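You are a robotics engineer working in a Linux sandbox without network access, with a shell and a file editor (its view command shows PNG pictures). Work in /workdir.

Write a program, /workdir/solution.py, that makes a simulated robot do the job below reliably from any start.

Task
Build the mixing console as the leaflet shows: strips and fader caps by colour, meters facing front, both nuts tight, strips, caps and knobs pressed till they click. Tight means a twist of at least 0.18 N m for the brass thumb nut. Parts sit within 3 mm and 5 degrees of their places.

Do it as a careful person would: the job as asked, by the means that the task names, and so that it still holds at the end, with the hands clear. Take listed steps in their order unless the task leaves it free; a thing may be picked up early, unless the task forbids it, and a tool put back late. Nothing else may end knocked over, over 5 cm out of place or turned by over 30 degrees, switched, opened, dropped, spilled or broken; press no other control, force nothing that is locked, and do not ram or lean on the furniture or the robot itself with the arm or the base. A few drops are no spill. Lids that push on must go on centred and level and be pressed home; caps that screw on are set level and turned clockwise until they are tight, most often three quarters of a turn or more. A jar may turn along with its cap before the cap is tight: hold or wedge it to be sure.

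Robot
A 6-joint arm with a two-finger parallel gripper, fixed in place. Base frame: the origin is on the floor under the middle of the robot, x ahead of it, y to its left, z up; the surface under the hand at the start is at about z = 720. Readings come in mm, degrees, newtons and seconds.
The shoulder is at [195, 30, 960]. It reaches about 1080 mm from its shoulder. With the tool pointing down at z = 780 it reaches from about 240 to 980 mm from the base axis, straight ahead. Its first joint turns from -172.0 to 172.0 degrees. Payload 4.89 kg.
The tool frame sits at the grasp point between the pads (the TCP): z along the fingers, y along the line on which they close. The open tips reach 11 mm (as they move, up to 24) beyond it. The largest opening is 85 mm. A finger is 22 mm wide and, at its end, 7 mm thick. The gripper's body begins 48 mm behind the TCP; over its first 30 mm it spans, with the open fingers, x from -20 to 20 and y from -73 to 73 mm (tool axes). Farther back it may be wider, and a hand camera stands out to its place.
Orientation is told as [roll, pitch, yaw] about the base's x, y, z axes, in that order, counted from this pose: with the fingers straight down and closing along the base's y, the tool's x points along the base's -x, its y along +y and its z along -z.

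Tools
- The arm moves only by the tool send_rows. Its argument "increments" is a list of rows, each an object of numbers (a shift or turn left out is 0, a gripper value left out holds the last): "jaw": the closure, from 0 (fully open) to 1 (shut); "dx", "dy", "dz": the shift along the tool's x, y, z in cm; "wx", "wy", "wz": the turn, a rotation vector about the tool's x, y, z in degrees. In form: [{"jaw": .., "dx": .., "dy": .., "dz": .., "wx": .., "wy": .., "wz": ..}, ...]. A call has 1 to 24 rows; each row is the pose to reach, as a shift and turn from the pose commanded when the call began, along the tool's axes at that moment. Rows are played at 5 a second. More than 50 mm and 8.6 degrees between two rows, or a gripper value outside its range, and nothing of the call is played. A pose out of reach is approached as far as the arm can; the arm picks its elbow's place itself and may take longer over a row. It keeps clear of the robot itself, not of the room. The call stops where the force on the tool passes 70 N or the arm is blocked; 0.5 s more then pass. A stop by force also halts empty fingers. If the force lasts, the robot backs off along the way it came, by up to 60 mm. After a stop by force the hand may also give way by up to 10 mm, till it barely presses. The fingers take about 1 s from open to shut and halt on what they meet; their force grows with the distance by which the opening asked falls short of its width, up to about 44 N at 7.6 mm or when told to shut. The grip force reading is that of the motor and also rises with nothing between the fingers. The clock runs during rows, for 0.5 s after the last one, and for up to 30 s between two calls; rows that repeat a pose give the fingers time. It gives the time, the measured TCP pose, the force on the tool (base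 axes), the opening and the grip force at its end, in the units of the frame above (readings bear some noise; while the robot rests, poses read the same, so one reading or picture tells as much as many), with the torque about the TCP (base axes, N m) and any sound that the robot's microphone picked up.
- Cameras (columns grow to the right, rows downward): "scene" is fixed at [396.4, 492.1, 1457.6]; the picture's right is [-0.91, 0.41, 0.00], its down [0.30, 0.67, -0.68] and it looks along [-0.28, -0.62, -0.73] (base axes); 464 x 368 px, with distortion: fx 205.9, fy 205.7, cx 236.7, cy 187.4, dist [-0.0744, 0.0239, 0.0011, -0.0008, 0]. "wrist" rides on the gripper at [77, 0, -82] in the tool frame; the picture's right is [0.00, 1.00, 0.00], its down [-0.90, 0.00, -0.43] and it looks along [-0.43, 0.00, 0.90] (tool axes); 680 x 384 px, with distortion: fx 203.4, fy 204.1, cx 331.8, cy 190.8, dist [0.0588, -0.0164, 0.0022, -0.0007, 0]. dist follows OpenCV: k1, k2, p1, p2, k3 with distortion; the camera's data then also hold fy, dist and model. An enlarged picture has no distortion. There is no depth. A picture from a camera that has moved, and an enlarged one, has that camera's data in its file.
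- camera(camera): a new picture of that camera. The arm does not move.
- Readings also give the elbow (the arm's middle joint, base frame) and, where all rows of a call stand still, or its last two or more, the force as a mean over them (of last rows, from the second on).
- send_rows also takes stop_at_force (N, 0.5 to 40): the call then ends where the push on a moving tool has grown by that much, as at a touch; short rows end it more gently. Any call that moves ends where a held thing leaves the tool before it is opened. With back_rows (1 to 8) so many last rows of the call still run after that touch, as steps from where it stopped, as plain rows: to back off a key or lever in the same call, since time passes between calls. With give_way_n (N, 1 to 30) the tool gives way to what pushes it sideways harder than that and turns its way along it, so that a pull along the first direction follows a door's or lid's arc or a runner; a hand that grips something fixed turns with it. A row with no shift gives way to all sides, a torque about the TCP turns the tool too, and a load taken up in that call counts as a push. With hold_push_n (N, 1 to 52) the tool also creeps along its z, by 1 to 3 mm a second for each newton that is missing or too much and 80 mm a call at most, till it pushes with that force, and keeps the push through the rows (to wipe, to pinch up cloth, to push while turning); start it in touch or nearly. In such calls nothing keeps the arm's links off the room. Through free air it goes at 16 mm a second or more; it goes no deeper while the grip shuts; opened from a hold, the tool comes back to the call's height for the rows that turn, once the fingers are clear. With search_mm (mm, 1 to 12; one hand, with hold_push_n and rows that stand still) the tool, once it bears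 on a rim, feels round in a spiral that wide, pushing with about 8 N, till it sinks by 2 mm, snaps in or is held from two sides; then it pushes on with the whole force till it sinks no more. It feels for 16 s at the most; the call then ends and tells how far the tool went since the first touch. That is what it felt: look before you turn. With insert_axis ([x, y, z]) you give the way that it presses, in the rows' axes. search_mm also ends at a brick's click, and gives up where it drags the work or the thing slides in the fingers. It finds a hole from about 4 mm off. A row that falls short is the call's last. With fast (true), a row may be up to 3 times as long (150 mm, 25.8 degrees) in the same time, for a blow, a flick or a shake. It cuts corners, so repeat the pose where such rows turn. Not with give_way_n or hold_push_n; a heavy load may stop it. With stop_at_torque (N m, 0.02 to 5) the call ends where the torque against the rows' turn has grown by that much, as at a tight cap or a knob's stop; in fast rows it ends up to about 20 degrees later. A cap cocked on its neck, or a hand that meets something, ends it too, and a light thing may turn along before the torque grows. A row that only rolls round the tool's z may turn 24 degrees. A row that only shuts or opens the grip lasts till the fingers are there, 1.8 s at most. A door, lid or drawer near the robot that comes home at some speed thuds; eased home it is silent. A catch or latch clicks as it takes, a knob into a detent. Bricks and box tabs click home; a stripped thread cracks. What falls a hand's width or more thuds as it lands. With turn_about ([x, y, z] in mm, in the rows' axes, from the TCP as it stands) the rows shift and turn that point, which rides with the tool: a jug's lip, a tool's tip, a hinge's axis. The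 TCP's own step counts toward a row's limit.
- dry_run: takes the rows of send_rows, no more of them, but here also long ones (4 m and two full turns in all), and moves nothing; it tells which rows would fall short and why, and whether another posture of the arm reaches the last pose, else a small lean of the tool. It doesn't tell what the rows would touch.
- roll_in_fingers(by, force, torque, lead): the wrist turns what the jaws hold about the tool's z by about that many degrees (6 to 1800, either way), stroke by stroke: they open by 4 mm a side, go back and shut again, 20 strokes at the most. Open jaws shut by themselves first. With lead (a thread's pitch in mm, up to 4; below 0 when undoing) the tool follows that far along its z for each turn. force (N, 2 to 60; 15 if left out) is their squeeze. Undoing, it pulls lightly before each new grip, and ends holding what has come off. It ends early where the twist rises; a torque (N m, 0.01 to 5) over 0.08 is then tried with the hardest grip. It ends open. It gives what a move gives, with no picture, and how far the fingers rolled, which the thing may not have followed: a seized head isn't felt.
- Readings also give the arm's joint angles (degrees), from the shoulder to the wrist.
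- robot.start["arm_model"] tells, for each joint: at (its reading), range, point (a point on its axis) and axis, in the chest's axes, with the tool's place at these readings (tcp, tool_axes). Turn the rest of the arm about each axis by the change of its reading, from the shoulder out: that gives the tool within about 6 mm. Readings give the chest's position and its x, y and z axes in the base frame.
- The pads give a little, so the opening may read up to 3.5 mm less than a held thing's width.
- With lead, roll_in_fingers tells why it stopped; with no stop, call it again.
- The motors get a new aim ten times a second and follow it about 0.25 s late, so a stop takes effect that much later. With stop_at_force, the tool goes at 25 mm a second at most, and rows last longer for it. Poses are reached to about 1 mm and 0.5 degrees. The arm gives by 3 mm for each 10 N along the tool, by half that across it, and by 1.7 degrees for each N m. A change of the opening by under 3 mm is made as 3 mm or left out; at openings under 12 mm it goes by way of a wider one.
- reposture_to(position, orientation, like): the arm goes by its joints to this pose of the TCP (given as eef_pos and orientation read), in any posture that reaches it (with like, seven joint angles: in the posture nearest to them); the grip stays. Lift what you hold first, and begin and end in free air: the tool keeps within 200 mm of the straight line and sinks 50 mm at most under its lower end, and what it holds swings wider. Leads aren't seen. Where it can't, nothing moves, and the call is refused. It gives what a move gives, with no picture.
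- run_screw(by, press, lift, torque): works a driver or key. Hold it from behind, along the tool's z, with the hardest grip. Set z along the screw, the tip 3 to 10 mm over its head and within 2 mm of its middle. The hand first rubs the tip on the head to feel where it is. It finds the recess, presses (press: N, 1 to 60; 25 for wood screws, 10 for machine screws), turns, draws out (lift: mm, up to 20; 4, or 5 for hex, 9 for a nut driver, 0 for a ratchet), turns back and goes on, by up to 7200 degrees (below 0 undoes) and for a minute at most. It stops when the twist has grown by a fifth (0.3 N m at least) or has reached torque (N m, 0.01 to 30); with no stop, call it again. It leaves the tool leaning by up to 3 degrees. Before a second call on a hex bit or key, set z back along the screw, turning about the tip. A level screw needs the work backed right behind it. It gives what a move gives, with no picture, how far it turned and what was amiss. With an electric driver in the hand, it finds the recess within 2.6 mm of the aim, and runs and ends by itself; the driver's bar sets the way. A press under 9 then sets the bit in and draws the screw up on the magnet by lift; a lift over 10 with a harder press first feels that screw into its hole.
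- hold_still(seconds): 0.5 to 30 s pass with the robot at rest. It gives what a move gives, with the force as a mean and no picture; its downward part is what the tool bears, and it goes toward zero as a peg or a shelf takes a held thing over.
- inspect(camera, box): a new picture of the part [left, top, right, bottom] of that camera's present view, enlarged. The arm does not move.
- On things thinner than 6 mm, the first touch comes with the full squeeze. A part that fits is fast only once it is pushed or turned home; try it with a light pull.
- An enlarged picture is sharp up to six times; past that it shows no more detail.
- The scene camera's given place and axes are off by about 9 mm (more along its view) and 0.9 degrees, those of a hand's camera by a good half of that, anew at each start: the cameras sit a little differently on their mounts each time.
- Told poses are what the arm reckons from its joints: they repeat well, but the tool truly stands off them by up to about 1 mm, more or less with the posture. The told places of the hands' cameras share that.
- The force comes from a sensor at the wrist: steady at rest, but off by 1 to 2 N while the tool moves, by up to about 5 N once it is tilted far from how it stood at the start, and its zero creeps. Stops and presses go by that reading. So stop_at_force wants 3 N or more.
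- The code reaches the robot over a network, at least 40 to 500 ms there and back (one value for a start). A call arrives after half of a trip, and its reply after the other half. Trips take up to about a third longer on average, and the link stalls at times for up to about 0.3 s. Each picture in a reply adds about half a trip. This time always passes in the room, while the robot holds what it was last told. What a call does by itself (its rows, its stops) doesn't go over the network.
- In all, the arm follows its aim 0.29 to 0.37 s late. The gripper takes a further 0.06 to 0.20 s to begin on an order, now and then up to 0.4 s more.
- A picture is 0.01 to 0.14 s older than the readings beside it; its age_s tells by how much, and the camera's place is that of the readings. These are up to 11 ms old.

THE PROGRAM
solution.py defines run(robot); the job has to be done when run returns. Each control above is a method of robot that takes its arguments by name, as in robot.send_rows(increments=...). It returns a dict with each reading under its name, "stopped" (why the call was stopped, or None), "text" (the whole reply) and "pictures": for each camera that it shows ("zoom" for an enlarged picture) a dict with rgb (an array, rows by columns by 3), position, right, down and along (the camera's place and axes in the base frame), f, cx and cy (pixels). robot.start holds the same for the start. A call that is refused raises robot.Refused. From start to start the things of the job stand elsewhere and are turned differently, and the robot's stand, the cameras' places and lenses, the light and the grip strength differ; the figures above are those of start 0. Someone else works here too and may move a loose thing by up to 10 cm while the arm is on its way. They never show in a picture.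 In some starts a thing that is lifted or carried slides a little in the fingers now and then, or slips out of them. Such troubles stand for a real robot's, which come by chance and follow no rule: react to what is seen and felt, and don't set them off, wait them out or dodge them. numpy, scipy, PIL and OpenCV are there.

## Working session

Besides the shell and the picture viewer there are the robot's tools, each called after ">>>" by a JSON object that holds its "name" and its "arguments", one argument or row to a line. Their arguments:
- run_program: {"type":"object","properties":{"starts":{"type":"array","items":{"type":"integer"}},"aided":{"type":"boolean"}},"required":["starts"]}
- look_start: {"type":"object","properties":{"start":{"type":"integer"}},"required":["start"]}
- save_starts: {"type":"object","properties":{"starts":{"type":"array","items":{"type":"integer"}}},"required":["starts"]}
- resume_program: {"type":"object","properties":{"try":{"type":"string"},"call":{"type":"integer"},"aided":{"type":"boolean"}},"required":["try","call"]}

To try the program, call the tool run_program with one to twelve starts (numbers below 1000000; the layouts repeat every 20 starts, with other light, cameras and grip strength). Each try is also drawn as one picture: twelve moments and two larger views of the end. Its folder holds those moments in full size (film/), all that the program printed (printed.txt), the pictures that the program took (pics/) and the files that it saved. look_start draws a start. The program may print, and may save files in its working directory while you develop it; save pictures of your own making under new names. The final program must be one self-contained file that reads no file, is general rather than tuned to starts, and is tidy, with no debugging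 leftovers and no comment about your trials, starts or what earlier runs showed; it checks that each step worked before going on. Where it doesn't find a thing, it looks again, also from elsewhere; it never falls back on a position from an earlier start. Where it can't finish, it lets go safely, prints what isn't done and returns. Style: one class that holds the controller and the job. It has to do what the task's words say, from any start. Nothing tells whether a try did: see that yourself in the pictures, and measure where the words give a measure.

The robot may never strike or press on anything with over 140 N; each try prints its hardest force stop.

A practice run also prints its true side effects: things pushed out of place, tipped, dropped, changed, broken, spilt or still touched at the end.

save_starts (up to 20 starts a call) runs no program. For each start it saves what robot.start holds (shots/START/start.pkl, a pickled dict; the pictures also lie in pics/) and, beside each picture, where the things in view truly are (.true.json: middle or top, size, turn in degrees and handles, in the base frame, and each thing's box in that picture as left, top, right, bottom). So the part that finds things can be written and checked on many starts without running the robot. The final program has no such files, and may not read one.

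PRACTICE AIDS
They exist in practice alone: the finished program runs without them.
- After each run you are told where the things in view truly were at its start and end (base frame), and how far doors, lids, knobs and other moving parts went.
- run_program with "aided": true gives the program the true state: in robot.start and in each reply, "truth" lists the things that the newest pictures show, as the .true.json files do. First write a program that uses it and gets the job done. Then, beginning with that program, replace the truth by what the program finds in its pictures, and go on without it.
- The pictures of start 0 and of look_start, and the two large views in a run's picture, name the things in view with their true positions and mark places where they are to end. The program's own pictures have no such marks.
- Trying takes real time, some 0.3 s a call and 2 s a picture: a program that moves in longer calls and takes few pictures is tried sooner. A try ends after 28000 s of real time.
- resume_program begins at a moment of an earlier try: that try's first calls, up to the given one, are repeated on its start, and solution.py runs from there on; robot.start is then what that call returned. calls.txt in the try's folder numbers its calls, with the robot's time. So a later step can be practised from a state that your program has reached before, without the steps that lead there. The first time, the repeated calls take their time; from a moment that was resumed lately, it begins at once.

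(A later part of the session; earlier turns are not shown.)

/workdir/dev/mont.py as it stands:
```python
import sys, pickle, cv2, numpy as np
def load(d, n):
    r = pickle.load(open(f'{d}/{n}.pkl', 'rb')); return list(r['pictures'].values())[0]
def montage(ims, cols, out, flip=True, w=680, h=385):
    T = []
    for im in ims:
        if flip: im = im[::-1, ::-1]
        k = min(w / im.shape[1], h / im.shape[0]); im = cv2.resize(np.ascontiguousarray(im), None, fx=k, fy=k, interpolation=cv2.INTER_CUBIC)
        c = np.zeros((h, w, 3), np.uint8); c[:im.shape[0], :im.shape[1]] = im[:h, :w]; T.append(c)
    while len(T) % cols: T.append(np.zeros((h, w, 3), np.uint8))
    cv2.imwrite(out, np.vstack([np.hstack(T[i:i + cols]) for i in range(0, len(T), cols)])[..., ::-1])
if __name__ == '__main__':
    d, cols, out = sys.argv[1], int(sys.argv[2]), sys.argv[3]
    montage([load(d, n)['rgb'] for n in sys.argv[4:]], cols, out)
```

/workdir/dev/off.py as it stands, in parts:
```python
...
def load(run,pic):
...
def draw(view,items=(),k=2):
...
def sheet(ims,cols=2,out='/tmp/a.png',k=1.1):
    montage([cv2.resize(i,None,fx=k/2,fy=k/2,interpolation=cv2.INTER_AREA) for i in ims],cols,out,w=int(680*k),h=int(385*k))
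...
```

>>> {"name": "run_program", "arguments": {
  "starts": [27,28,29,30,31,32,33,34,35,36,24,25],
  "aided": true
}}

```text
start 27: the program ran to its end; ended at 805 s after 336 calls; force stops 0; side effects: none; picture: runs/017_start27/film.png
truly, at the start (base frame, mm): meter bridge middle [597.0, -508.0, 769.0], turned -90.0 degrees; red channel strip middle [487.0, 65.0, 770.0], turned -90.0 degrees; yellow channel strip middle [499.0, -35.0, 770.0], turned -90.0 degrees; green channel strip middle [487.0, 165.0, 770.0], turned -90.0 degrees; blue channel strip middle [499.0, 15.0, 770.0], turned -90.0 degrees; white main strip middle [487.0, 115.0, 769.0], turned -90.0 degrees; brass thumb nut middle [532.0, -445.0, 755.0], turned -90.0 degrees; brass thumb nut middle [532.0, -515.0, 755.0], turned -90.0 degrees; red fader cap middle [415.0, -505.0, 754.0], turned -102.0 degrees; yellow fader cap middle [415.0, -405.0, 754.0], turned -96.0 degrees; green fader cap middle [415.0, -605.0, 754.0], turned -90.0 degrees; blue fader cap middle [415.0, -455.0, 754.0], turned -84.0 degrees; white fader cap middle [415.0, -555.0, 754.0], turned -78.0 degrees; gain knob middle [475.0, -410.0, 755.0], turned -90.0 degrees; gain knob middle [475.0, -460.0, 755.0], turned -40.0 degrees; gain knob middle [475.0, -510.0, 755.0], turned 10.0 degrees
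truly, at the end (base frame, mm): meter bridge middle [547.0, -219.0, 807.0], turned -90.0 degrees; red channel strip middle [473.0, -128.0, 784.0], turned -89.0 degrees; yellow channel strip middle [473.0, -174.0, 784.0], turned -90.0 degrees; green channel strip middle [473.0, -220.0, 784.0], turned -90.0 degrees; blue channel strip middle [474.0, -266.0, 784.0], turned -90.0 degrees; white main strip middle [474.0, -312.0, 783.0], turned -90.0 degrees; brass thumb nut middle [551.0, -328.0, 799.0], turned -118.0 degrees; brass thumb nut middle [550.0, -112.0, 799.0], turned -120.0 degrees; red fader cap middle [436.0, -128.0, 802.0], turned -89.0 degrees; yellow fader cap middle [436.0, -174.0, 802.0], turned -90.0 degrees; green fader cap middle [436.0, -220.0, 802.0], turned -89.0 degrees; blue fader cap middle [437.0, -266.0, 802.0], turned -90.0 degrees; white fader cap middle [437.0, -312.0, 802.0], turned -90.0 degrees; gain knob middle [507.0, -266.0, 803.0], turned -91.0 degrees; gain knob middle [506.0, -220.0, 803.0], turned -90.0 degrees; gain knob middle [506.0, -128.0, 803.0], turned -90.0 degrees
c336 the console is built
clock 804.8 calls 336 cpu 21 real 606

start 28: the program ran to its end; ended at 882 s after 336 calls; force stops 0; side effects: none; picture: runs/017_start28/film.png
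truly, at the start (base frame, mm): meter bridge middle [597.0, -558.0, 769.0], turned -90.0 degrees; red channel strip middle [487.0, 15.0, 770.0], turned -90.0 degrees; yellow channel strip middle [499.0, -85.0, 770.0], turned -90.0 degrees; green channel strip middle [487.0, 115.0, 770.0], turned -90.0 degrees; blue channel strip middle [499.0, -35.0, 770.0], turned -90.0 degrees; white main strip middle [487.0, 65.0, 769.0], turned -90.0 degrees; brass thumb nut middle [532.0, -495.0, 755.0], turned -90.0 degrees; brass thumb nut middle [532.0, -565.0, 755.0], turned -90.0 degrees; red fader cap middle [415.0, -555.0, 754.0], turned -102.0 degrees; yellow fader cap middle [415.0, -455.0, 754.0], turned -96.0 degrees; green fader cap middle [415.0, -655.0, 754.0], turned -90.0 degrees; blue fader cap middle [415.0, -505.0, 754.0], turned -84.0 degrees; white fader cap middle [415.0, -605.0, 754.0], turned -78.0 degrees; gain knob middle [475.0, -460.0, 755.0], turned -90.0 degrees; gain knob middle [475.0, -510.0, 755.0], turned -40.0 degrees; gain knob middle [475.0, -560.0, 755.0], turned 10.0 degrees
truly, at the end (base frame, mm): meter bridge middle [547.0, -270.0, 807.0], turned -89.0 degrees; red channel strip middle [472.0, -178.0, 784.0], turned -90.0 degrees; yellow channel strip middle [473.0, -224.0, 784.0], turned -90.0 degrees; green channel strip middle [473.0, -270.0, 784.0], turned -90.0 degrees; blue channel strip middle [473.0, -316.0, 784.0], turned -90.0 degrees; white main strip middle [473.0, -362.0, 783.0], turned -90.0 degrees; brass thumb nut middle [549.0, -162.0, 799.0], turned -119.0 degrees; brass thumb nut middle [550.0, -378.0, 799.0], turned -118.0 degrees; red fader cap middle [435.0, -178.0, 802.0], turned -90.0 degrees; yellow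 fader cap middle [436.0, -224.0, 802.0], turned -90.0 degrees; green fader cap middle [436.0, -270.0, 802.0], turned -90.0 degrees; blue fader cap middle [436.0, -316.0, 802.0], turned -90.0 degrees; white fader cap middle [436.0, -362.0, 802.0], turned -90.0 degrees; gain knob middle [506.0, -316.0, 803.0], turned -89.0 degrees; gain knob middle [506.0, -224.0, 803.0], turned -91.0 degrees; gain knob middle [505.0, -178.0, 803.0], turned -89.0 degrees
c336 the console is built
clock 881.6 calls 336 cpu 22 real 627

start 29: the program ran to its end; ended at 935 s after 336 calls; force stops 0; side effects: none; picture: runs/017_start29/film.png
truly, at the start (base frame, mm): meter bridge middle [697.0, -458.0, 769.0], turned -90.0 degrees; red channel strip middle [587.0, 115.0, 770.0], turned -90.0 degrees; yellow channel strip middle [599.0, 15.0, 770.0], turned -90.0 degrees; green channel strip middle [587.0, 215.0, 770.0], turned -90.0 degrees; blue channel strip middle [599.0, 65.0, 770.0], turned -90.0 degrees; white main strip middle [587.0, 165.0, 769.0], turned -90.0 degrees; brass thumb nut middle [632.0, -395.0, 755.0], turned -90.0 degrees; brass thumb nut middle [632.0, -465.0, 755.0], turned -90.0 degrees; red fader cap middle [515.0, -455.0, 754.0], turned -102.0 degrees; yellow fader cap middle [515.0, -355.0, 754.0], turned -96.0 degrees; green fader cap middle [515.0, -555.0, 754.0], turned -90.0 degrees; blue fader cap middle [515.0, -405.0, 754.0], turned -84.0 degrees; white fader cap middle [515.0, -505.0, 754.0], turned -78.0 degrees; gain knob middle [575.0, -360.0, 755.0], turned -90.0 degrees; gain knob middle [575.0, -410.0, 755.0], turned -40.0 degrees; gain knob middle [575.0, -460.0, 755.0], turned 10.0 degrees
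truly, at the end (base frame, mm): meter bridge middle [649.0, -171.0, 807.0], turned -90.0 degrees; red channel strip middle [573.0, -79.0, 784.0], turned -90.0 degrees; yellow channel strip middle [573.0, -125.0, 784.0], turned -90.0 degrees; green channel strip middle [573.0, -171.0, 784.0], turned -90.0 degrees; blue channel strip middle [573.0, -217.0, 784.0], turned -90.0 degrees; white main strip middle [574.0, -263.0, 783.0], turned -90.0 degrees; brass thumb nut middle [650.0, -62.0, 799.0], turned -117.0 degrees; brass thumb nut middle [651.0, -278.0, 799.0], turned -106.0 degrees; red fader cap middle [536.0, -79.0, 802.0], turned -90.0 degrees; yellow fader cap middle [536.0, -125.0, 802.0], turned -90.0 degrees; green fader cap middle [536.0, -171.0, 802.0], turned -90.0 degrees; blue fader cap middle [536.0, -217.0, 802.0], turned -90.0 degrees; white fader cap middle [537.0, -263.0, 802.0], turned -90.0 degrees; gain knob middle [606.0, -216.0, 803.0], turned -90.0 degrees; gain knob middle [606.0, -78.0, 803.0], turned -90.0 degrees; gain knob middle [606.0, -125.0, 803.0], turned -90.0 degrees
c336 the console is built
clock 934.8 calls 336 cpu 23 real 629

start 30: the program ran to its end; ended at 1132 s after 557 calls; force stops 0; side effects: none; picture: runs/017_start30/film.png
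truly, at the start (base frame, mm): meter bridge middle [797.0, -458.0, 769.0], turned -90.0 degrees; red channel strip middle [687.0, 115.0, 770.0], turned -90.0 degrees; yellow channel strip middle [699.0, 15.0, 770.0], turned -90.0 degrees; green channel strip middle [687.0, 215.0, 770.0], turned -90.0 degrees; blue channel strip middle [699.0, 65.0, 770.0], turned -90.0 degrees; white main strip middle [687.0, 165.0, 769.0], turned -90.0 degrees; brass thumb nut middle [732.0, -395.0, 755.0], turned -90.0 degrees; brass thumb nut middle [732.0, -465.0, 755.0], turned -90.0 degrees; red fader cap middle [615.0, -455.0, 754.0], turned -102.0 degrees; yellow fader cap middle [615.0, -355.0, 754.0], turned -96.0 degrees; green fader cap middle [615.0, -555.0, 754.0], turned -90.0 degrees; blue fader cap middle [615.0, -405.0, 754.0], turned -84.0 degrees; white fader cap middle [615.0, -505.0, 754.0], turned -78.0 degrees; gain knob middle [675.0, -360.0, 755.0], turned -90.0 degrees; gain knob middle [675.0, -410.0, 755.0], turned -40.0 degrees; gain knob middle [675.0, -460.0, 755.0], turned 10.0 degrees
truly, at the end (base frame, mm): meter bridge middle [748.0, -170.0, 807.0], turned -90.0 degrees; red channel strip middle [673.0, -78.0, 784.0], turned -90.0 degrees; yellow channel strip middle [673.0, -124.0, 784.0], turned -90.0 degrees; green channel strip middle [673.0, -170.0, 784.0], turned -90.0 degrees; blue channel strip middle [673.0, -216.0, 784.0], turned -90.0 degrees; white main strip middle [673.0, -262.0, 783.0], turned -90.0 degrees; brass thumb nut middle [750.0, -62.0, 799.0], turned -116.0 degrees; red fader cap middle [598.0, -345.0, 755.0], turned 146.0 degrees; yellow fader cap middle [615.0, -356.0, 754.0], turned -91.0 degrees; green fader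 cap middle [636.0, -170.0, 802.0], turned -90.0 degrees; blue fader cap middle [636.0, -216.0, 802.0], turned -90.0 degrees; white fader cap middle [636.0, -262.0, 802.0], turned -90.0 degrees; gain knob middle [675.0, -360.0, 755.0], turned -90.0 degrees; gain knob middle [675.0, -410.0, 755.0], turned -40.0 degrees; gain knob middle [675.0, -460.0, 755.0], turned 10.0 degrees; gain knob middle [675.0, -510.0, 755.0], turned 60.0 degrees
c196 red fader cap: it slipped out of the fingers
c204 yellow fader cap: the fingers met something
c292 red fader cap: the arm fell short (out of reach)
c297 yellow fader cap: the fingers met something
c334 red fader cap: the arm fell short (out of reach)
c339 yellow fader cap: the fingers met something
c378 red fader cap: the arm fell short (out of reach)
c383 yellow fader cap: the fingers met something
c420 red fader cap: the arm fell short (out of reach)
c425 yellow fader cap: the fingers met something
c463 red fader cap: the arm fell short (out of reach)
c468 yellow fader cap: the fingers met something
c507 red fader cap: the arm fell short (out of reach)
c512 yellow fader cap: the fingers met something
c550 red fader cap: the arm fell short (out of reach)
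c555 yellow fader cap: the fingers met something
c556 stopped: the red fader cap was tried too often
c557 not done: red fader cap, yellow fader cap, knob of the red strip, knob of the yellow strip, knob of the green strip, knob of the blue strip
clock 1131.9 calls 557 cpu 60 real 786

start 31: the program ran to its end; ended at 711 s after 439 calls; force stops 0; side effects: none; picture: runs/017_start31/film.png
truly, at the start (base frame, mm): meter bridge middle [797.0, -508.0, 769.0], turned -90.0 degrees; red channel strip middle [687.0, 65.0, 770.0], turned -90.0 degrees; yellow channel strip middle [699.0, -35.0, 770.0], turned -90.0 degrees; green channel strip middle [687.0, 165.0, 770.0], turned -90.0 degrees; blue channel strip middle [699.0, 15.0, 770.0], turned -90.0 degrees; white main strip middle [687.0, 115.0, 769.0], turned -90.0 degrees; brass thumb nut middle [732.0, -445.0, 755.0], turned -90.0 degrees; brass thumb nut middle [732.0, -515.0, 755.0], turned -90.0 degrees; red fader cap middle [615.0, -505.0, 754.0], turned -102.0 degrees; yellow fader cap middle [615.0, -405.0, 754.0], turned -96.0 degrees; green fader cap middle [615.0, -605.0, 754.0], turned -90.0 degrees; blue fader cap middle [615.0, -455.0, 754.0], turned -84.0 degrees; white fader cap middle [615.0, -555.0, 754.0], turned -78.0 degrees; gain knob middle [675.0, -410.0, 755.0], turned -90.0 degrees; gain knob middle [675.0, -460.0, 755.0], turned -40.0 degrees; gain knob middle [675.0, -510.0, 755.0], turned 10.0 degrees
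truly, at the end (base frame, mm): meter bridge middle [797.0, -508.0, 769.0], turned -90.0 degrees; red channel strip middle [672.0, -128.0, 784.0], turned -90.0 degrees; yellow channel strip middle [672.0, -168.0, 794.0], turned -90.0 degrees; green channel strip middle [672.0, -220.0, 784.0], turned -90.0 degrees; blue channel strip middle [672.0, -266.0, 784.0], turned -90.0 degrees; white main strip middle [672.0, -312.0, 783.0], turned -90.0 degrees; brass thumb nut middle [732.0, -445.0, 755.0], turned -90.0 degrees; brass thumb nut middle [732.0, -515.0, 755.0], turned -90.0 degrees; red fader cap middle [615.0, -505.0, 754.0], turned -102.0 degrees; yellow fader cap middle [615.0, -405.0, 754.0], turned -96.0 degrees; green fader cap middle [615.0, -605.0, 754.0], turned -90.0 degrees; blue fader cap middle [615.0, -455.0, 754.0], turned -84.0 degrees; white fader cap middle [615.0, -555.0, 754.0], turned -78.0 degrees; gain knob middle [675.0, -410.0, 755.0], turned -90.0 degrees; gain knob middle [675.0, -460.0, 755.0], turned -40.0 degrees; gain knob middle [675.0, -510.0, 755.0], turned 10.0 degrees
c63 yellow strip: it slipped out of the fingers
c156 yellow strip: the arm fell short (out of reach)
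c205 yellow strip: the arm fell short (out of reach)
c251 yellow strip: the arm fell short (out of reach)
c298 yellow strip: the arm fell short (out of reach)
c343 yellow strip: the arm fell short (out of reach)
c390 yellow strip: the arm fell short (out of reach)
c437 yellow strip: the arm fell short (out of reach)
c438 stopped: the yellow strip was tried too often
c439 not done: yellow strip, meter bridge, left nut, right nut, red fader cap, yellow fader cap, green fader cap, blue fader cap, white fader cap, knob of the red strip, knob of the yellow strip, knob of the green strip, knob of the blue strip
clock 711.4 calls 439 cpu 205 real 663

start 32: the program ran to its end; ended at 862 s after 352 calls; force stops 0; side effects: none; picture: runs/017_start32/film.png
truly, at the start (base frame, mm): meter bridge middle [797.0, -408.0, 769.0], turned -90.0 degrees; red channel strip middle [687.0, 165.0, 770.0], turned -90.0 degrees; yellow channel strip middle [699.0, 65.0, 770.0], turned -90.0 degrees; green channel strip middle [687.0, 265.0, 770.0], turned -90.0 degrees; blue channel strip middle [699.0, 115.0, 770.0], turned -90.0 degrees; white main strip middle [687.0, 215.0, 769.0], turned -90.0 degrees; brass thumb nut middle [732.0, -345.0, 755.0], turned -90.0 degrees; brass thumb nut middle [732.0, -415.0, 755.0], turned -90.0 degrees; red fader cap middle [615.0, -405.0, 754.0], turned -102.0 degrees; yellow fader cap middle [615.0, -305.0, 754.0], turned -96.0 degrees; green fader cap middle [615.0, -505.0, 754.0], turned -90.0 degrees; blue fader cap middle [615.0, -355.0, 754.0], turned -84.0 degrees; white fader cap middle [615.0, -455.0, 754.0], turned -78.0 degrees; gain knob middle [675.0, -310.0, 755.0], turned -90.0 degrees; gain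 knob middle [675.0, -360.0, 755.0], turned -40.0 degrees; gain knob middle [675.0, -410.0, 755.0], turned 10.0 degrees
truly, at the end (base frame, mm): meter bridge middle [748.0, -121.0, 807.0], turned -90.0 degrees; red channel strip middle [673.0, -28.0, 784.0], turned -90.0 degrees; yellow channel strip middle [673.0, -74.0, 784.0], turned -90.0 degrees; green channel strip middle [673.0, -120.0, 784.0], turned -90.0 degrees; blue channel strip middle [673.0, -166.0, 784.0], turned -90.0 degrees; white main strip middle [673.0, -212.0, 783.0], turned -90.0 degrees; brass thumb nut middle [750.0, -228.0, 799.0], turned -116.0 degrees; brass thumb nut middle [750.0, -12.0, 799.0], turned -116.0 degrees; red fader cap middle [636.0, -28.0, 802.0], turned -91.0 degrees; yellow fader cap middle [636.0, -74.0, 802.0], turned -90.0 degrees; green fader cap middle [636.0, -120.0, 802.0], turned -90.0 degrees; blue fader cap middle [636.0, -166.0, 802.0], turned -91.0 degrees; white fader cap middle [636.0, -212.0, 802.0], turned -90.0 degrees; gain knob middle [706.0, -167.0, 803.0], turned -90.0 degrees; gain knob middle [706.0, -74.0, 803.0], turned -90.0 degrees; gain knob middle [706.0, -28.0, 803.0], turned -90.0 degrees
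c352 the console is built
clock 861.8 calls 352 cpu 21 real 644

start 33: the program ran to its end; ended at 1260 s after 611 calls; force stops 0; side effects: none; picture: runs/017_start33/film.png
truly, at the start (base frame, mm): meter bridge middle [597.0, -558.0, 769.0], turned -90.0 degrees; red channel strip middle [487.0, 15.0, 770.0], turned -90.0 degrees; yellow channel strip middle [499.0, -85.0, 770.0], turned -90.0 degrees; green channel strip middle [487.0, 115.0, 770.0], turned -90.0 degrees; blue channel strip middle [499.0, -35.0, 770.0], turned -90.0 degrees; white main strip middle [487.0, 65.0, 769.0], turned -90.0 degrees; brass thumb nut middle [532.0, -495.0, 755.0], turned -90.0 degrees; brass thumb nut middle [532.0, -565.0, 755.0], turned -90.0 degrees; red fader cap middle [415.0, -555.0, 754.0], turned -102.0 degrees; yellow fader cap middle [415.0, -455.0, 754.0], turned -96.0 degrees; green fader cap middle [415.0, -655.0, 754.0], turned -90.0 degrees; blue fader cap middle [415.0, -505.0, 754.0], turned -84.0 degrees; white fader cap middle [415.0, -605.0, 754.0], turned -78.0 degrees; gain knob middle [475.0, -460.0, 755.0], turned -90.0 degrees; gain knob middle [475.0, -510.0, 755.0], turned -40.0 degrees; gain knob middle [475.0, -560.0, 755.0], turned 10.0 degrees
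truly, at the end (base frame, mm): meter bridge middle [548.0, -270.0, 807.0], turned -90.0 degrees; red channel strip middle [473.0, -178.0, 784.0], turned -90.0 degrees; yellow channel strip middle [473.0, -224.0, 784.0], turned -90.0 degrees; green channel strip middle [473.0, -270.0, 784.0], turned -90.0 degrees; blue channel strip middle [473.0, -316.0, 784.0], turned -90.0 degrees; white main strip middle [474.0, -362.0, 783.0], turned -90.0 degrees; brass thumb nut middle [551.0, -378.0, 799.0], turned -118.0 degrees; brass thumb nut middle [550.0, -162.0, 799.0], turned -118.0 degrees; red fader cap middle [436.0, -178.0, 802.0], turned -90.0 degrees; yellow fader cap middle [436.0, -224.0, 802.0], turned -90.0 degrees; green fader cap middle [436.0, -270.0, 802.0], turned -90.0 degrees; blue fader cap middle [436.0, -316.0, 802.0], turned -90.0 degrees; white fader cap middle [437.0, -362.0, 802.0], turned -90.0 degrees; gain knob middle [506.0, -316.0, 803.0], turned -91.0 degrees; gain knob middle [506.0, -270.0, 803.0], turned -90.0 degrees; gain knob middle [444.0, -564.0, 755.0], turned -159.0 degrees
c270 knob of the red strip: it slipped out of the fingers
c365 knob of the red strip: it is not to be seen
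c405 knob of the red strip: it is not to be seen
c446 knob of the red strip: it is not to be seen
c486 knob of the red strip: it is not to be seen
c527 knob of the red strip: it is not to be seen
c568 knob of the red strip: it is not to be seen
c609 knob of the red strip: it is not to be seen
c610 stopped: the knob of the red strip was tried too often
c611 not done: knob of the red strip
clock 1260.0 calls 611 cpu 54 real 820

start 34: the program ran to its end; ended at 922 s after 340 calls; force stops 0; side effects: none; picture: runs/017_start34/film.png
truly, at the start (base frame, mm): meter bridge middle [797.0, -458.0, 769.0], turned -90.0 degrees; red channel strip middle [687.0, 115.0, 770.0], turned -90.0 degrees; yellow channel strip middle [699.0, 15.0, 770.0], turned -90.0 degrees; green channel strip middle [687.0, 215.0, 770.0], turned -90.0 degrees; blue channel strip middle [699.0, 65.0, 770.0], turned -90.0 degrees; white main strip middle [687.0, 165.0, 769.0], turned -90.0 degrees; brass thumb nut middle [732.0, -395.0, 755.0], turned -90.0 degrees; brass thumb nut middle [732.0, -465.0, 755.0], turned -90.0 degrees; red fader cap middle [615.0, -455.0, 754.0], turned -102.0 degrees; yellow fader cap middle [615.0, -355.0, 754.0], turned -96.0 degrees; green fader cap middle [615.0, -555.0, 754.0], turned -90.0 degrees; blue fader cap middle [615.0, -405.0, 754.0], turned -84.0 degrees; white fader cap middle [615.0, -505.0, 754.0], turned -78.0 degrees; gain knob middle [675.0, -360.0, 755.0], turned -90.0 degrees; gain knob middle [675.0, -410.0, 755.0], turned -40.0 degrees; gain knob middle [675.0, -460.0, 755.0], turned 10.0 degrees
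truly, at the end (base frame, mm): meter bridge middle [748.0, -170.0, 807.0], turned -90.0 degrees; red channel strip middle [673.0, -78.0, 784.0], turned -90.0 degrees; yellow channel strip middle [674.0, -124.0, 784.0], turned -90.0 degrees; green channel strip middle [674.0, -170.0, 784.0], turned -90.0 degrees; blue channel strip middle [674.0, -216.0, 784.0], turned -90.0 degrees; white main strip middle [674.0, -262.0, 783.0], turned -90.0 degrees; brass thumb nut middle [751.0, -278.0, 799.0], turned -111.0 degrees; brass thumb nut middle [750.0, -62.0, 799.0], turned -111.0 degrees; red fader cap middle [636.0, -78.0, 802.0], turned -90.0 degrees; yellow fader cap middle [637.0, -124.0, 802.0], turned -90.0 degrees; green fader cap middle [637.0, -170.0, 802.0], turned -90.0 degrees; blue fader cap middle [637.0, -216.0, 802.0], turned -90.0 degrees; white fader cap middle [637.0, -262.0, 802.0], turned -90.0 degrees; gain knob middle [707.0, -216.0, 803.0], turned -89.0 degrees; gain knob middle [707.0, -124.0, 803.0], turned -89.0 degrees; gain knob middle [706.0, -78.0, 803.0], turned -90.0 degrees
c340 the console is built
clock 921.4 calls 340 cpu 22 real 633

start 35: the program ran to its end; ended at 863 s after 344 calls; force stops 0; side effects: none; picture: runs/017_start35/film.png
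truly, at the start (base frame, mm): meter bridge middle [697.0, -558.0, 769.0], turned -90.0 degrees; red channel strip middle [587.0, 15.0, 770.0], turned -90.0 degrees; yellow channel strip middle [599.0, -85.0, 770.0], turned -90.0 degrees; green channel strip middle [587.0, 115.0, 770.0], turned -90.0 degrees; blue channel strip middle [599.0, -35.0, 770.0], turned -90.0 degrees; white main strip middle [587.0, 65.0, 769.0], turned -90.0 degrees; brass thumb nut middle [632.0, -495.0, 755.0], turned -90.0 degrees; brass thumb nut middle [632.0, -565.0, 755.0], turned -90.0 degrees; red fader cap middle [515.0, -555.0, 754.0], turned -102.0 degrees; yellow fader cap middle [515.0, -455.0, 754.0], turned -96.0 degrees; green fader cap middle [515.0, -655.0, 754.0], turned -90.0 degrees; blue fader cap middle [515.0, -505.0, 754.0], turned -84.0 degrees; white fader cap middle [515.0, -605.0, 754.0], turned -78.0 degrees; gain knob middle [575.0, -460.0, 755.0], turned -90.0 degrees; gain knob middle [575.0, -510.0, 755.0], turned -40.0 degrees; gain knob middle [575.0, -560.0, 755.0], turned 10.0 degrees
truly, at the end (base frame, mm): meter bridge middle [647.0, -271.0, 807.0], turned -90.0 degrees; red channel strip middle [572.0, -178.0, 784.0], turned -90.0 degrees; yellow channel strip middle [572.0, -224.0, 784.0], turned -90.0 degrees; green channel strip middle [573.0, -270.0, 784.0], turned -90.0 degrees; blue channel strip middle [573.0, -316.0, 784.0], turned -90.0 degrees; white main strip middle [573.0, -362.0, 783.0], turned -90.0 degrees; brass thumb nut middle [649.0, -162.0, 799.0], turned -120.0 degrees; brass thumb nut middle [650.0, -378.0, 799.0], turned -110.0 degrees; red fader cap middle [535.0, -178.0, 802.0], turned -90.0 degrees; yellow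 fader cap middle [535.0, -224.0, 802.0], turned -90.0 degrees; green fader cap middle [536.0, -270.0, 802.0], turned -90.0 degrees; blue fader cap middle [536.0, -316.0, 802.0], turned -90.0 degrees; white fader cap middle [536.0, -362.0, 802.0], turned -90.0 degrees; gain knob middle [606.0, -316.0, 803.0], turned -91.0 degrees; gain knob middle [606.0, -270.0, 803.0], turned -90.0 degrees; gain knob middle [605.0, -178.0, 803.0], turned -90.0 degrees
c344 the console is built
clock 863.0 calls 344 cpu 21 real 625

start 36: the program ran to its end; ended at 728 s after 395 calls; force stops 0; side effects: none; picture: runs/017_start36/film.png
truly, at the start (base frame, mm): meter bridge middle [747.0, -508.0, 769.0], turned -90.0 degrees; red channel strip middle [637.0, 65.0, 770.0], turned -90.0 degrees; yellow channel strip middle [649.0, -35.0, 770.0], turned -90.0 degrees; green channel strip middle [637.0, 165.0, 770.0], turned -90.0 degrees; blue channel strip middle [649.0, 15.0, 770.0], turned -90.0 degrees; white main strip middle [637.0, 115.0, 769.0], turned -90.0 degrees; brass thumb nut middle [682.0, -445.0, 755.0], turned -90.0 degrees; brass thumb nut middle [682.0, -515.0, 755.0], turned -90.0 degrees; red fader cap middle [565.0, -505.0, 754.0], turned -102.0 degrees; yellow fader cap middle [565.0, -405.0, 754.0], turned -96.0 degrees; green fader cap middle [565.0, -605.0, 754.0], turned -90.0 degrees; blue fader cap middle [565.0, -455.0, 754.0], turned -84.0 degrees; white fader cap middle [565.0, -555.0, 754.0], turned -78.0 degrees; gain knob middle [625.0, -410.0, 755.0], turned -90.0 degrees; gain knob middle [625.0, -460.0, 755.0], turned -40.0 degrees; gain knob middle [625.0, -510.0, 755.0], turned 10.0 degrees
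truly, at the end (base frame, mm): meter bridge middle [774.0, -379.0, 766.0], turned -101.0 degrees; red channel strip middle [622.0, -128.0, 784.0], turned -90.0 degrees; yellow channel strip middle [622.0, -174.0, 784.0], turned -90.0 degrees; green channel strip middle [623.0, -220.0, 784.0], turned -90.0 degrees; blue channel strip middle [623.0, -266.0, 784.0], turned -90.0 degrees; white main strip middle [623.0, -312.0, 783.0], turned -90.0 degrees; brass thumb nut middle [682.0, -445.0, 755.0], turned -90.0 degrees; brass thumb nut middle [682.0, -515.0, 755.0], turned -90.0 degrees; red fader cap middle [565.0, -505.0, 754.0], turned -102.0 degrees; yellow fader cap middle [565.0, -405.0, 754.0], turned -96.0 degrees; green fader cap middle [565.0, -605.0, 754.0], turned -90.0 degrees; blue fader cap middle [565.0, -455.0, 754.0], turned -84.0 degrees; white fader cap middle [565.0, -555.0, 754.0], turned -78.0 degrees; gain knob middle [625.0, -410.0, 755.0], turned -90.0 degrees; gain knob middle [625.0, -460.0, 755.0], turned -40.0 degrees; gain knob middle [625.0, -510.0, 755.0], turned 10.0 degrees
c108 blue strip: it slipped out of the fingers
c142 blue strip: it slipped out of the fingers
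c172 meter bridge: it slipped out of the fingers
c204 meter bridge: the arm fell short (out of reach)
c237 meter bridge: the arm fell short (out of reach)
c270 meter bridge: the arm fell short (out of reach)
c300 meter bridge: the arm fell short (out of reach)
c330 meter bridge: the arm fell short (out of reach)
c363 meter bridge: the arm fell short (out of reach)
c393 meter bridge: the arm fell short (out of reach)
c394 stopped: the meter bridge was tried too often
c395 not done: meter bridge, left nut, right nut, red fader cap, yellow fader cap, green fader cap, blue fader cap, white fader cap, knob of the red strip, knob of the yellow strip, knob of the green strip, knob of the blue strip
clock 728.1 calls 395 cpu 133 real 567

start 24: the program ran to its end; ended at 859 s after 340 calls; force stops 0; side effects: none; picture: runs/017_start24/film.png
truly, at the start (base frame, mm): meter bridge middle [647.0, -558.0, 769.0], turned -90.0 degrees; red channel strip middle [537.0, 15.0, 770.0], turned -90.0 degrees; yellow channel strip middle [549.0, -85.0, 770.0], turned -90.0 degrees; green channel strip middle [537.0, 115.0, 770.0], turned -90.0 degrees; blue channel strip middle [549.0, -35.0, 770.0], turned -90.0 degrees; white main strip middle [537.0, 65.0, 769.0], turned -90.0 degrees; brass thumb nut middle [582.0, -495.0, 755.0], turned -90.0 degrees; brass thumb nut middle [582.0, -565.0, 755.0], turned -90.0 degrees; red fader cap middle [465.0, -555.0, 754.0], turned -102.0 degrees; yellow fader cap middle [465.0, -455.0, 754.0], turned -96.0 degrees; green fader cap middle [465.0, -655.0, 754.0], turned -90.0 degrees; blue fader cap middle [465.0, -505.0, 754.0], turned -84.0 degrees; white fader cap middle [465.0, -605.0, 754.0], turned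 -78.0 degrees; gain knob middle [525.0, -460.0, 755.0], turned -90.0 degrees; gain knob middle [525.0, -510.0, 755.0], turned -40.0 degrees; gain knob middle [525.0, -560.0, 755.0], turned 10.0 degrees
truly, at the end (base frame, mm): meter bridge middle [597.0, -270.0, 807.0], turned -90.0 degrees; red channel strip middle [522.0, -178.0, 784.0], turned -90.0 degrees; yellow channel strip middle [523.0, -224.0, 784.0], turned -90.0 degrees; green channel strip middle [523.0, -270.0, 784.0], turned -90.0 degrees; blue channel strip middle [523.0, -316.0, 784.0], turned -90.0 degrees; white main strip middle [523.0, -362.0, 783.0], turned -90.0 degrees; brass thumb nut middle [599.0, -162.0, 799.0], turned -121.0 degrees; brass thumb nut middle [600.0, -378.0, 799.0], turned -121.0 degrees; red fader cap middle [485.0, -178.0, 802.0], turned -90.0 degrees; yellow fader cap middle [486.0, -224.0, 802.0], turned -90.0 degrees; green fader cap middle [486.0, -270.0, 802.0], turned -90.0 degrees; blue fader cap middle [486.0, -316.0, 802.0], turned -90.0 degrees; white fader cap middle [486.0, -362.0, 802.0], turned -90.0 degrees; gain knob middle [556.0, -316.0, 803.0], turned -89.0 degrees; gain knob middle [556.0, -224.0, 803.0], turned -90.0 degrees; gain knob middle [555.0, -178.0, 803.0], turned -107.0 degrees
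c340 the console is built
clock 858.8 calls 340 cpu 25 real 631

start 25: the program ran to its end; ended at 871 s after 349 calls; force stops 0; side effects: none; picture: runs/017_start25/film.png
truly, at the start (base frame, mm): meter bridge middle [647.0, -558.0, 769.0], turned -90.0 degrees; red channel strip middle [537.0, 15.0, 770.0], turned -90.0 degrees; yellow channel strip middle [549.0, -85.0, 770.0], turned -90.0 degrees; green channel strip middle [537.0, 115.0, 770.0], turned -90.0 degrees; blue channel strip middle [549.0, -35.0, 770.0], turned -90.0 degrees; white main strip middle [537.0, 65.0, 769.0], turned -90.0 degrees; brass thumb nut middle [582.0, -495.0, 755.0], turned -90.0 degrees; brass thumb nut middle [582.0, -565.0, 755.0], turned -90.0 degrees; red fader cap middle [465.0, -555.0, 754.0], turned -102.0 degrees; yellow fader cap middle [465.0, -455.0, 754.0], turned -96.0 degrees; green fader cap middle [465.0, -655.0, 754.0], turned -90.0 degrees; blue fader cap middle [465.0, -505.0, 754.0], turned -84.0 degrees; white fader cap middle [465.0, -605.0, 754.0], turned -78.0 degrees; gain knob middle [525.0, -460.0, 755.0], turned -90.0 degrees; gain knob middle [525.0, -510.0, 755.0], turned -40.0 degrees; gain knob middle [525.0, -560.0, 755.0], turned 10.0 degrees
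truly, at the end (base frame, mm): meter bridge middle [597.0, -270.0, 807.0], turned -90.0 degrees; red channel strip middle [523.0, -178.0, 784.0], turned -90.0 degrees; yellow channel strip middle [523.0, -224.0, 784.0], turned -90.0 degrees; green channel strip middle [523.0, -270.0, 784.0], turned -90.0 degrees; blue channel strip middle [523.0, -316.0, 784.0], turned -90.0 degrees; white main strip middle [523.0, -362.0, 783.0], turned -90.0 degrees; brass thumb nut middle [600.0, -162.0, 799.0], turned -107.0 degrees; brass thumb nut middle [600.0, -378.0, 799.0], turned -111.0 degrees; red fader cap middle [486.0, -178.0, 802.0], turned -90.0 degrees; yellow fader cap middle [486.0, -224.0, 802.0], turned -90.0 degrees; green fader cap middle [486.0, -270.0, 802.0], turned -90.0 degrees; blue fader cap middle [486.0, -316.0, 802.0], turned -90.0 degrees; white fader cap middle [486.0, -362.0, 802.0], turned -90.0 degrees; gain knob middle [556.0, -316.0, 803.0], turned -90.0 degrees; gain knob middle [556.0, -224.0, 803.0], turned -90.0 degrees; gain knob middle [556.0, -178.0, 803.0], turned -91.0 degrees
c349 the console is built
clock 870.7 calls 349 cpu 27 real 629
```

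```bash
cd /workdir; for s in 30 31 33 36; do echo == $s; grep -B7 -A9 'slipped' runs/017_start$s/log.txt | grep -v 'landed\|check q\|seek q\|plan ' | cut -c1-190; done
```

```text
== 30
[ 623.6 c193]    send_rows {'stop_at_force': 5} [615.7, -454.8, 776.4] [-0.2, 0.3, -11.9] F [0.0, -0.2, 0.4] g 24.5 
[ 625.2 c194]    send_rows  [615.7, -454.7, 776.4] [-0.2, 0.3, -11.9] F [0.0, 0.1, 0.5] g 13.9 
[ 625.2 c195] TRUE red fader cap [615.0, -455.0, 823.0] yaw -12.0 tilt 0 [817.0, 830.0]
[ 626.9 c195]    send_rows  [615.8, -454.7, 845.0] [-0.2, 0.3, -11.9] F [-0.2, 0.0, -0.3] g 13.9 
[ 626.9 c196] TRUE red fader cap [598.0, -345.0, 755.0] yaw -157.0 tilt 90 [748.0, 762.0]
[ 629.0 c196]    send_rows  [630.2, -204.2, 845.5] [-0.1, 0.2, -3.9] F [-0.2, -0.5, -0.2] g 0.0 stopped in row 7: the held thing left the tool; the commanded pose is now the measured one
[ 629.0 c196] >>> red fader cap: it slipped out of the fingers
[ 630.6 c197]    send_rows  [630.2, -204.1, 880.3] [0.1, 0.2, -3.9] F [0.0, -0.2, -0.6] g 0.0 
[ 632.2 c198]    send_rows  [680.4, -203.6, 960.6] [-0.3, 9.2, 0.1] F [-0.5, -0.3, -0.1] g 84.7 
[ 632.2 c199]    inspect pic 59 [128, 12, 519, 233]
[ 632.2 c199] check yellow fader cap [615.39, -354.9, 748.73, 0.0, 0.0, 173.77] -> [615.54, -356.05, 748.73, 0.0, 0.0, 179.12]
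[ 632.2 c199] check knob of the red strip [674.98, -459.93, 748.73, 0.0, 0.0, 101.75] -> [676.01, -459.71, 748.73, 0.0, 0.0, 99.25]
[ 632.2 c199] check knob of the green strip [674.93, -409.82, 748.73, 0.0, 0.0, 50.68] -> [675.96, -409.66, 748.73, 0.0, 0.0, 48.64]
[ 632.2 c200]    inspect pic 60 [186, 78, 300, 142]
== 31
[  75.9 c60]    send_rows {'stop_at_force': 5} [692.0, -33.7, 796.1] [0.2, 0.2, -0.1] F [0.1, 0.1, 0.6] g 42.3 
[  77.2 c61]    send_rows  [691.9, -33.8, 796.3] [-0.1, 0.0, -0.1] F [-0.1, 0.1, 0.3] g 31.8 
[  77.2 c62] TRUE yellow channel strip [699.0, -35.0, 841.0] yaw 0.0 tilt 0 [819.0, 863.0]
[  78.8 c62]    send_rows  [692.0, -34.0, 867.8] [-0.1, 0.0, -0.1] F [-0.5, -0.2, -0.8] g 31.8 
[  78.8 c63] TRUE yellow channel strip [672.0, -168.0, 794.0] yaw 0.0 tilt 39 [766.0, 821.0]
[  80.5 c63]    send_rows  [664.6, -173.3, 867.6] [0.0, 0.0, 0.3] F [-0.1, 0.5, 0.3] g 0.0 stopped in row 5: the held thing left the tool; the commanded pose is now the measured one
[  80.5 c63] >>> yellow strip: it slipped out of the fingers
[  82.1 c64]    send_rows  [664.2, -172.7, 902.5] [0.0, 0.0, 0.2] F [-0.3, 0.0, -0.3] g 0.0 
[  83.4 c65]    send_rows  [715.1, -173.8, 960.3] [0.2, 9.0, 0.3] F [-0.2, -0.3, 0.5] g 82.9 
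[  83.4 c66]    inspect pic 33 [133, 4, 532, 229]
[  88.3 c67]    send_rows  [680.0, 166.4, 858.1] [-0.2, 0.3, 0.2] F [-0.1, -0.4, 0.1] g 42.0 
[  89.6 c68]    send_rows  [680.5, 166.5, 809.5] [0.1, -0.2, 0.2] F [-0.7, -0.3, 0.5] g 42.0 
[  89.6 c69]    inspect pic 34 [102, 74, 568, 338]
== 33
[ 745.1 c267]    inspect pic 73 [239, 157, 439, 270]
[ 745.1 c267] check knob of the red strip [474.73, -559.6, 748.44, 0.0, 0.0, 101.6] -> [474.87, -559.46, 748.44, 0.0, 0.0, 100.82]
[ 748.0 c268]    send_rows {'stop_at_force': 5} [475.5, -559.6, 776.7] [0.1, 0.0, 100.8] F [-1.0, 0.2, -0.1] g 25.9 
[ 749.4 c269]    send_rows  [475.5, -559.6, 776.8] [0.1, 0.0, 100.8] F [-0.9, -0.4, 0.1] g 16.0 
[ 749.4 c270] TRUE gain knob [444.0, -564.0, 755.0] yaw -69.0 tilt 180 [748.0, 763.0]
[ 751.2 c270]    send_rows  [475.2, -559.3, 847.3] [0.1, 0.0, 100.8] F [-0.6, -0.3, -1.0] g 0.0 stopped in row 4: the held thing left the tool; the commanded pose is now the measured one
[ 751.2 c270] >>> knob of the red strip: it slipped out of the fingers
[ 752.9 c271]    send_rows  [475.4, -559.2, 882.7] [0.1, 0.0, 100.8] F [-0.6, 0.0, -0.9] g 0.0 
[ 756.7 c272]    send_rows  [525.6, -559.3, 959.9] [-0.2, 9.1, 0.5] F [-0.7, -0.3, -0.6] g 84.8 
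[ 756.7 c273]    inspect pic 74 [151, 22, 520, 230]
[ 762.6 c274]    send_rows  [489.2, -595.5, 887.5] [-0.1, 2.6, -150.8] F [-0.5, 0.0, -0.3] g 25.9 
[ 765.2 c275]    send_rows  [474.7, -609.3, 858.1] [-0.2, -0.1, 148.9] F [-0.7, -0.1, 0.0] g 25.9 
[ 766.8 c276]    send_rows  [474.7, -609.5, 795.3] [-0.2, -0.1, 148.9] F [-1.0, -0.1, -0.2] g 25.9 
== 36
[ 166.6 c104]    send_rows  [641.2, 13.9, 809.5] [0.2, 0.1, 0.1] F [-0.3, 0.7, 0.1] g 42.0 
[ 166.6 c105]    inspect pic 40 [113, 89, 549, 336]
[ 166.6 c105] check blue strip [641.32, 13.9, 747.65, 0.0, 0.0, 0.01] -> [642.04, 14.09, 747.65, 0.0, 0.0, -0.0]
[ 169.3 c106]    send_rows {'stop_at_force': 5} [642.5, 14.0, 796.1] [0.2, 0.1, 0.1] F [0.2, 0.4, 0.6] g 42.0 
[ 170.8 c107]    send_rows  [642.4, 14.1, 796.2] [0.2, 0.0, 0.1] F [-0.5, 0.4, 1.4] g 32.0 
[ 172.1 c108]    send_rows  [642.6, 14.1, 867.4] [0.1, -0.1, 0.1] F [0.1, 0.9, 0.3] g 0.0 stopped in row 4: the held thing left the tool; the commanded pose is now the measured one
[ 172.1 c108] >>> blue strip: it slipped out of the fingers
[ 173.8 c109]    send_rows  [642.5, 14.0, 902.4] [0.2, 0.0, 0.1] F [0.2, 0.7, 0.0] g 0.0 
[ 175.5 c110]    send_rows  [692.1, 14.4, 959.4] [-0.1, 8.8, 0.0] F [0.1, -0.1, -0.1] g 85.2 
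[ 175.5 c111]    inspect pic 41 [136, 13, 521, 231]
[ 175.5 c112]    inspect pic 42 [224, 81, 436, 201]
[ 175.5 c112] seek blue strip None -> [641.74, 13.47, 747.65, 0.0, 0.0, -0.04]
[ 180.0 c113]    send_rows  [630.3, 113.9, 857.3] [-0.2, 0.0, 0.0] F [0.3, 0.2, 0.2] g 41.6 
--
[ 222.0 c139]    inspect pic 49 [114, 91, 548, 336]
[ 222.0 c139] check blue strip [642.34, 11.1, 747.65, 0.0, 0.0, -3.91] -> [642.61, 10.55, 747.65, 0.0, 0.0, -4.1]
[ 224.7 c140]    send_rows {'stop_at_force': 5} [642.9, 10.1, 795.6] [0.0, 0.1, -3.8] F [0.3, 0.5, 0.0] g 42.0 
[ 226.2 c141]    send_rows  [642.9, 10.2, 795.9] [0.0, 0.1, -3.8] F [0.1, 0.8, 1.0] g 32.0 
[ 226.2 c142] TRUE blue channel strip [649.0, -3.0, 770.0] yaw -7.0 tilt 0 [748.0, 792.0]
[ 227.8 c142]    send_rows  [643.1, 10.3, 866.5] [0.0, 0.1, -3.8] F [0.4, 0.2, -0.3] g 0.0 stopped in row 4: the held thing left the tool; the commanded pose is now the measured one
[ 227.8 c142] >>> blue strip: it slipped out of the fingers
[ 229.5 c143]    send_rows  [642.8, 10.4, 901.6] [0.0, 0.1, -3.8] F [0.8, 0.9, -0.2] g 0.0 
[ 231.0 c144]    send_rows  [693.4, 10.1, 959.1] [-0.2, 9.0, -0.1] F [0.3, 0.5, -0.1] g 81.6 
[ 231.0 c145]    inspect pic 50 [137, 14, 521, 231]
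[ 231.0 c146]    inspect pic 51 [213, 79, 429, 201]
[ 231.0 c146] seek blue strip None -> [642.12, -3.25, 747.65, 0.0, 0.0, -7.26]
[ 235.7 c147]    send_rows  [642.3, -2.9, 857.6] [0.0, -0.2, -7.2] F [0.5, 0.9, 0.2] g 42.4 
--
[ 275.0 c169]    send_rows {'stop_at_force': 5} [749.3, -508.1, 794.8] [0.0, -0.2, 89.9] F [0.3, 1.1, 0.3] g 39.6 
[ 276.5 c170]    send_rows  [749.2, -508.0, 795.1] [0.1, -0.2, 89.9] F [-0.3, 1.6, 0.8] g 30.0 
[ 276.5 c171] TRUE meter bridge [748.0, -508.0, 840.0] yaw 0.0 tilt 0 [818.0, 861.0]
[ 278.2 c171]    send_rows  [749.2, -507.9, 865.5] [0.1, -0.2, 89.9] F [0.1, 0.7, -2.3] g 30.0 
[ 278.2 c172] TRUE meter bridge [774.0, -379.0, 766.0] yaw -11.0 tilt 95 [745.0, 786.0]
[ 280.5 c172]    send_rows  [704.1, -260.6, 867.7] [-0.1, 0.0, 89.9] F [0.1, 0.6, 0.1] g 0.0 stopped in row 7: the held thing left the tool; the commanded pose is now the measured one
[ 280.5 c172] >>> meter bridge: it slipped out of the fingers
[ 282.2 c173]    send_rows  [704.0, -260.7, 902.9] [0.0, -0.2, 89.9] F [0.2, 0.8, -0.5] g 0.0 
[ 285.9 c174]    send_rows  [754.2, -260.4, 958.4] [-0.1, 9.0, 0.0] F [0.1, 0.6, -0.3] g 84.8 
[ 285.9 c175]    inspect pic 57 [136, 13, 521, 231]
[ 288.9 c176]    send_rows  [710.5, -221.0, 958.7] [-0.2, 8.9, 0.0] F [0.6, 0.1, -0.3] g 84.8 
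[ 288.9 c177]    inspect pic 58 [136, 12, 522, 230]
[ 288.9 c177] check yellow fader cap [564.71, -403.65, 747.65, 0.0, 0.0, -6.67] -> [565.28, -405.33, 747.65, 0.0, 0.0, -5.81]
```

```bash
cd /workdir && cat > /tmp/t.py <<'E'
import sys; sys.path.insert(0,'/workdir/dev')
from off import *
ims=[]
for run,n in (('017_start30',59),('017_start30',60),('017_start31',33),('017_start33',74),('017_start36',57),('017_start36',58)):
    b,v=load(run,n); ims.append(draw(v))
sheet(ims)
E
python3 /tmp/t.py; grep -h 'fell short' -B3 runs/017_start31/log.txt | head -8 | cut -c1-330
```

```text
[ 232.2 c155] check q []
[ 232.2 c155] seek q [0.26, 0.23, 0.25, 0.26, 0.21, 0.24, 0.17, 0.0, 0.0, 0.0, 0.0, 0.0, 0.55, 0.23, 0.5, 0.0, 0.26, 0.0, 0.0, 0.0, 0.48, 0.13, 0.0, 0.0, 0.5, 0.25, 0.44, 0.0, 0.15, 0.06, 0.03]
[ 237.4 c156]    send_rows  [728.6, -474.5, 951.1] [0.1, 15.7, -25.0] F [0.4, -0.1, 1.0] g 85.0 out of reach, approached as far as the arm can: row 15 (row 15: joint 3 at its end (1 is at the shoulder); short by 39.0 mm and 0.0 degrees)
[ 237.4 c156] >>> yellow strip: the arm fell short (out of reach)
--
[ 313.1 c204] check q []
[ 313.1 c204] seek q [0.23, 0.24, 0.27, 0.2, 0.23, 0.24, 0.18, 0.0, 0.03, 0.0, 0.0, 0.0, 0.37, 0.23, 0.45, 0.0, 0.45, 0.0, 0.0, 0.14, 0.0, 0.0, 0.47, 0.0, 0.24, 0.0, 0.41, 0.0, 0.06, 0.53, 0.0]
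[ 318.5 c205]    send_rows  [728.4, -474.6, 950.8] [0.0, 15.7, -25.2] F [0.1, 0.2, 0.9] g 85.0 out of reach, approached as far as the arm can: row 15 (row 15: joint 3 at its end (1 is at the shoulder); short by 39.0 mm and 0.0 degrees)
```

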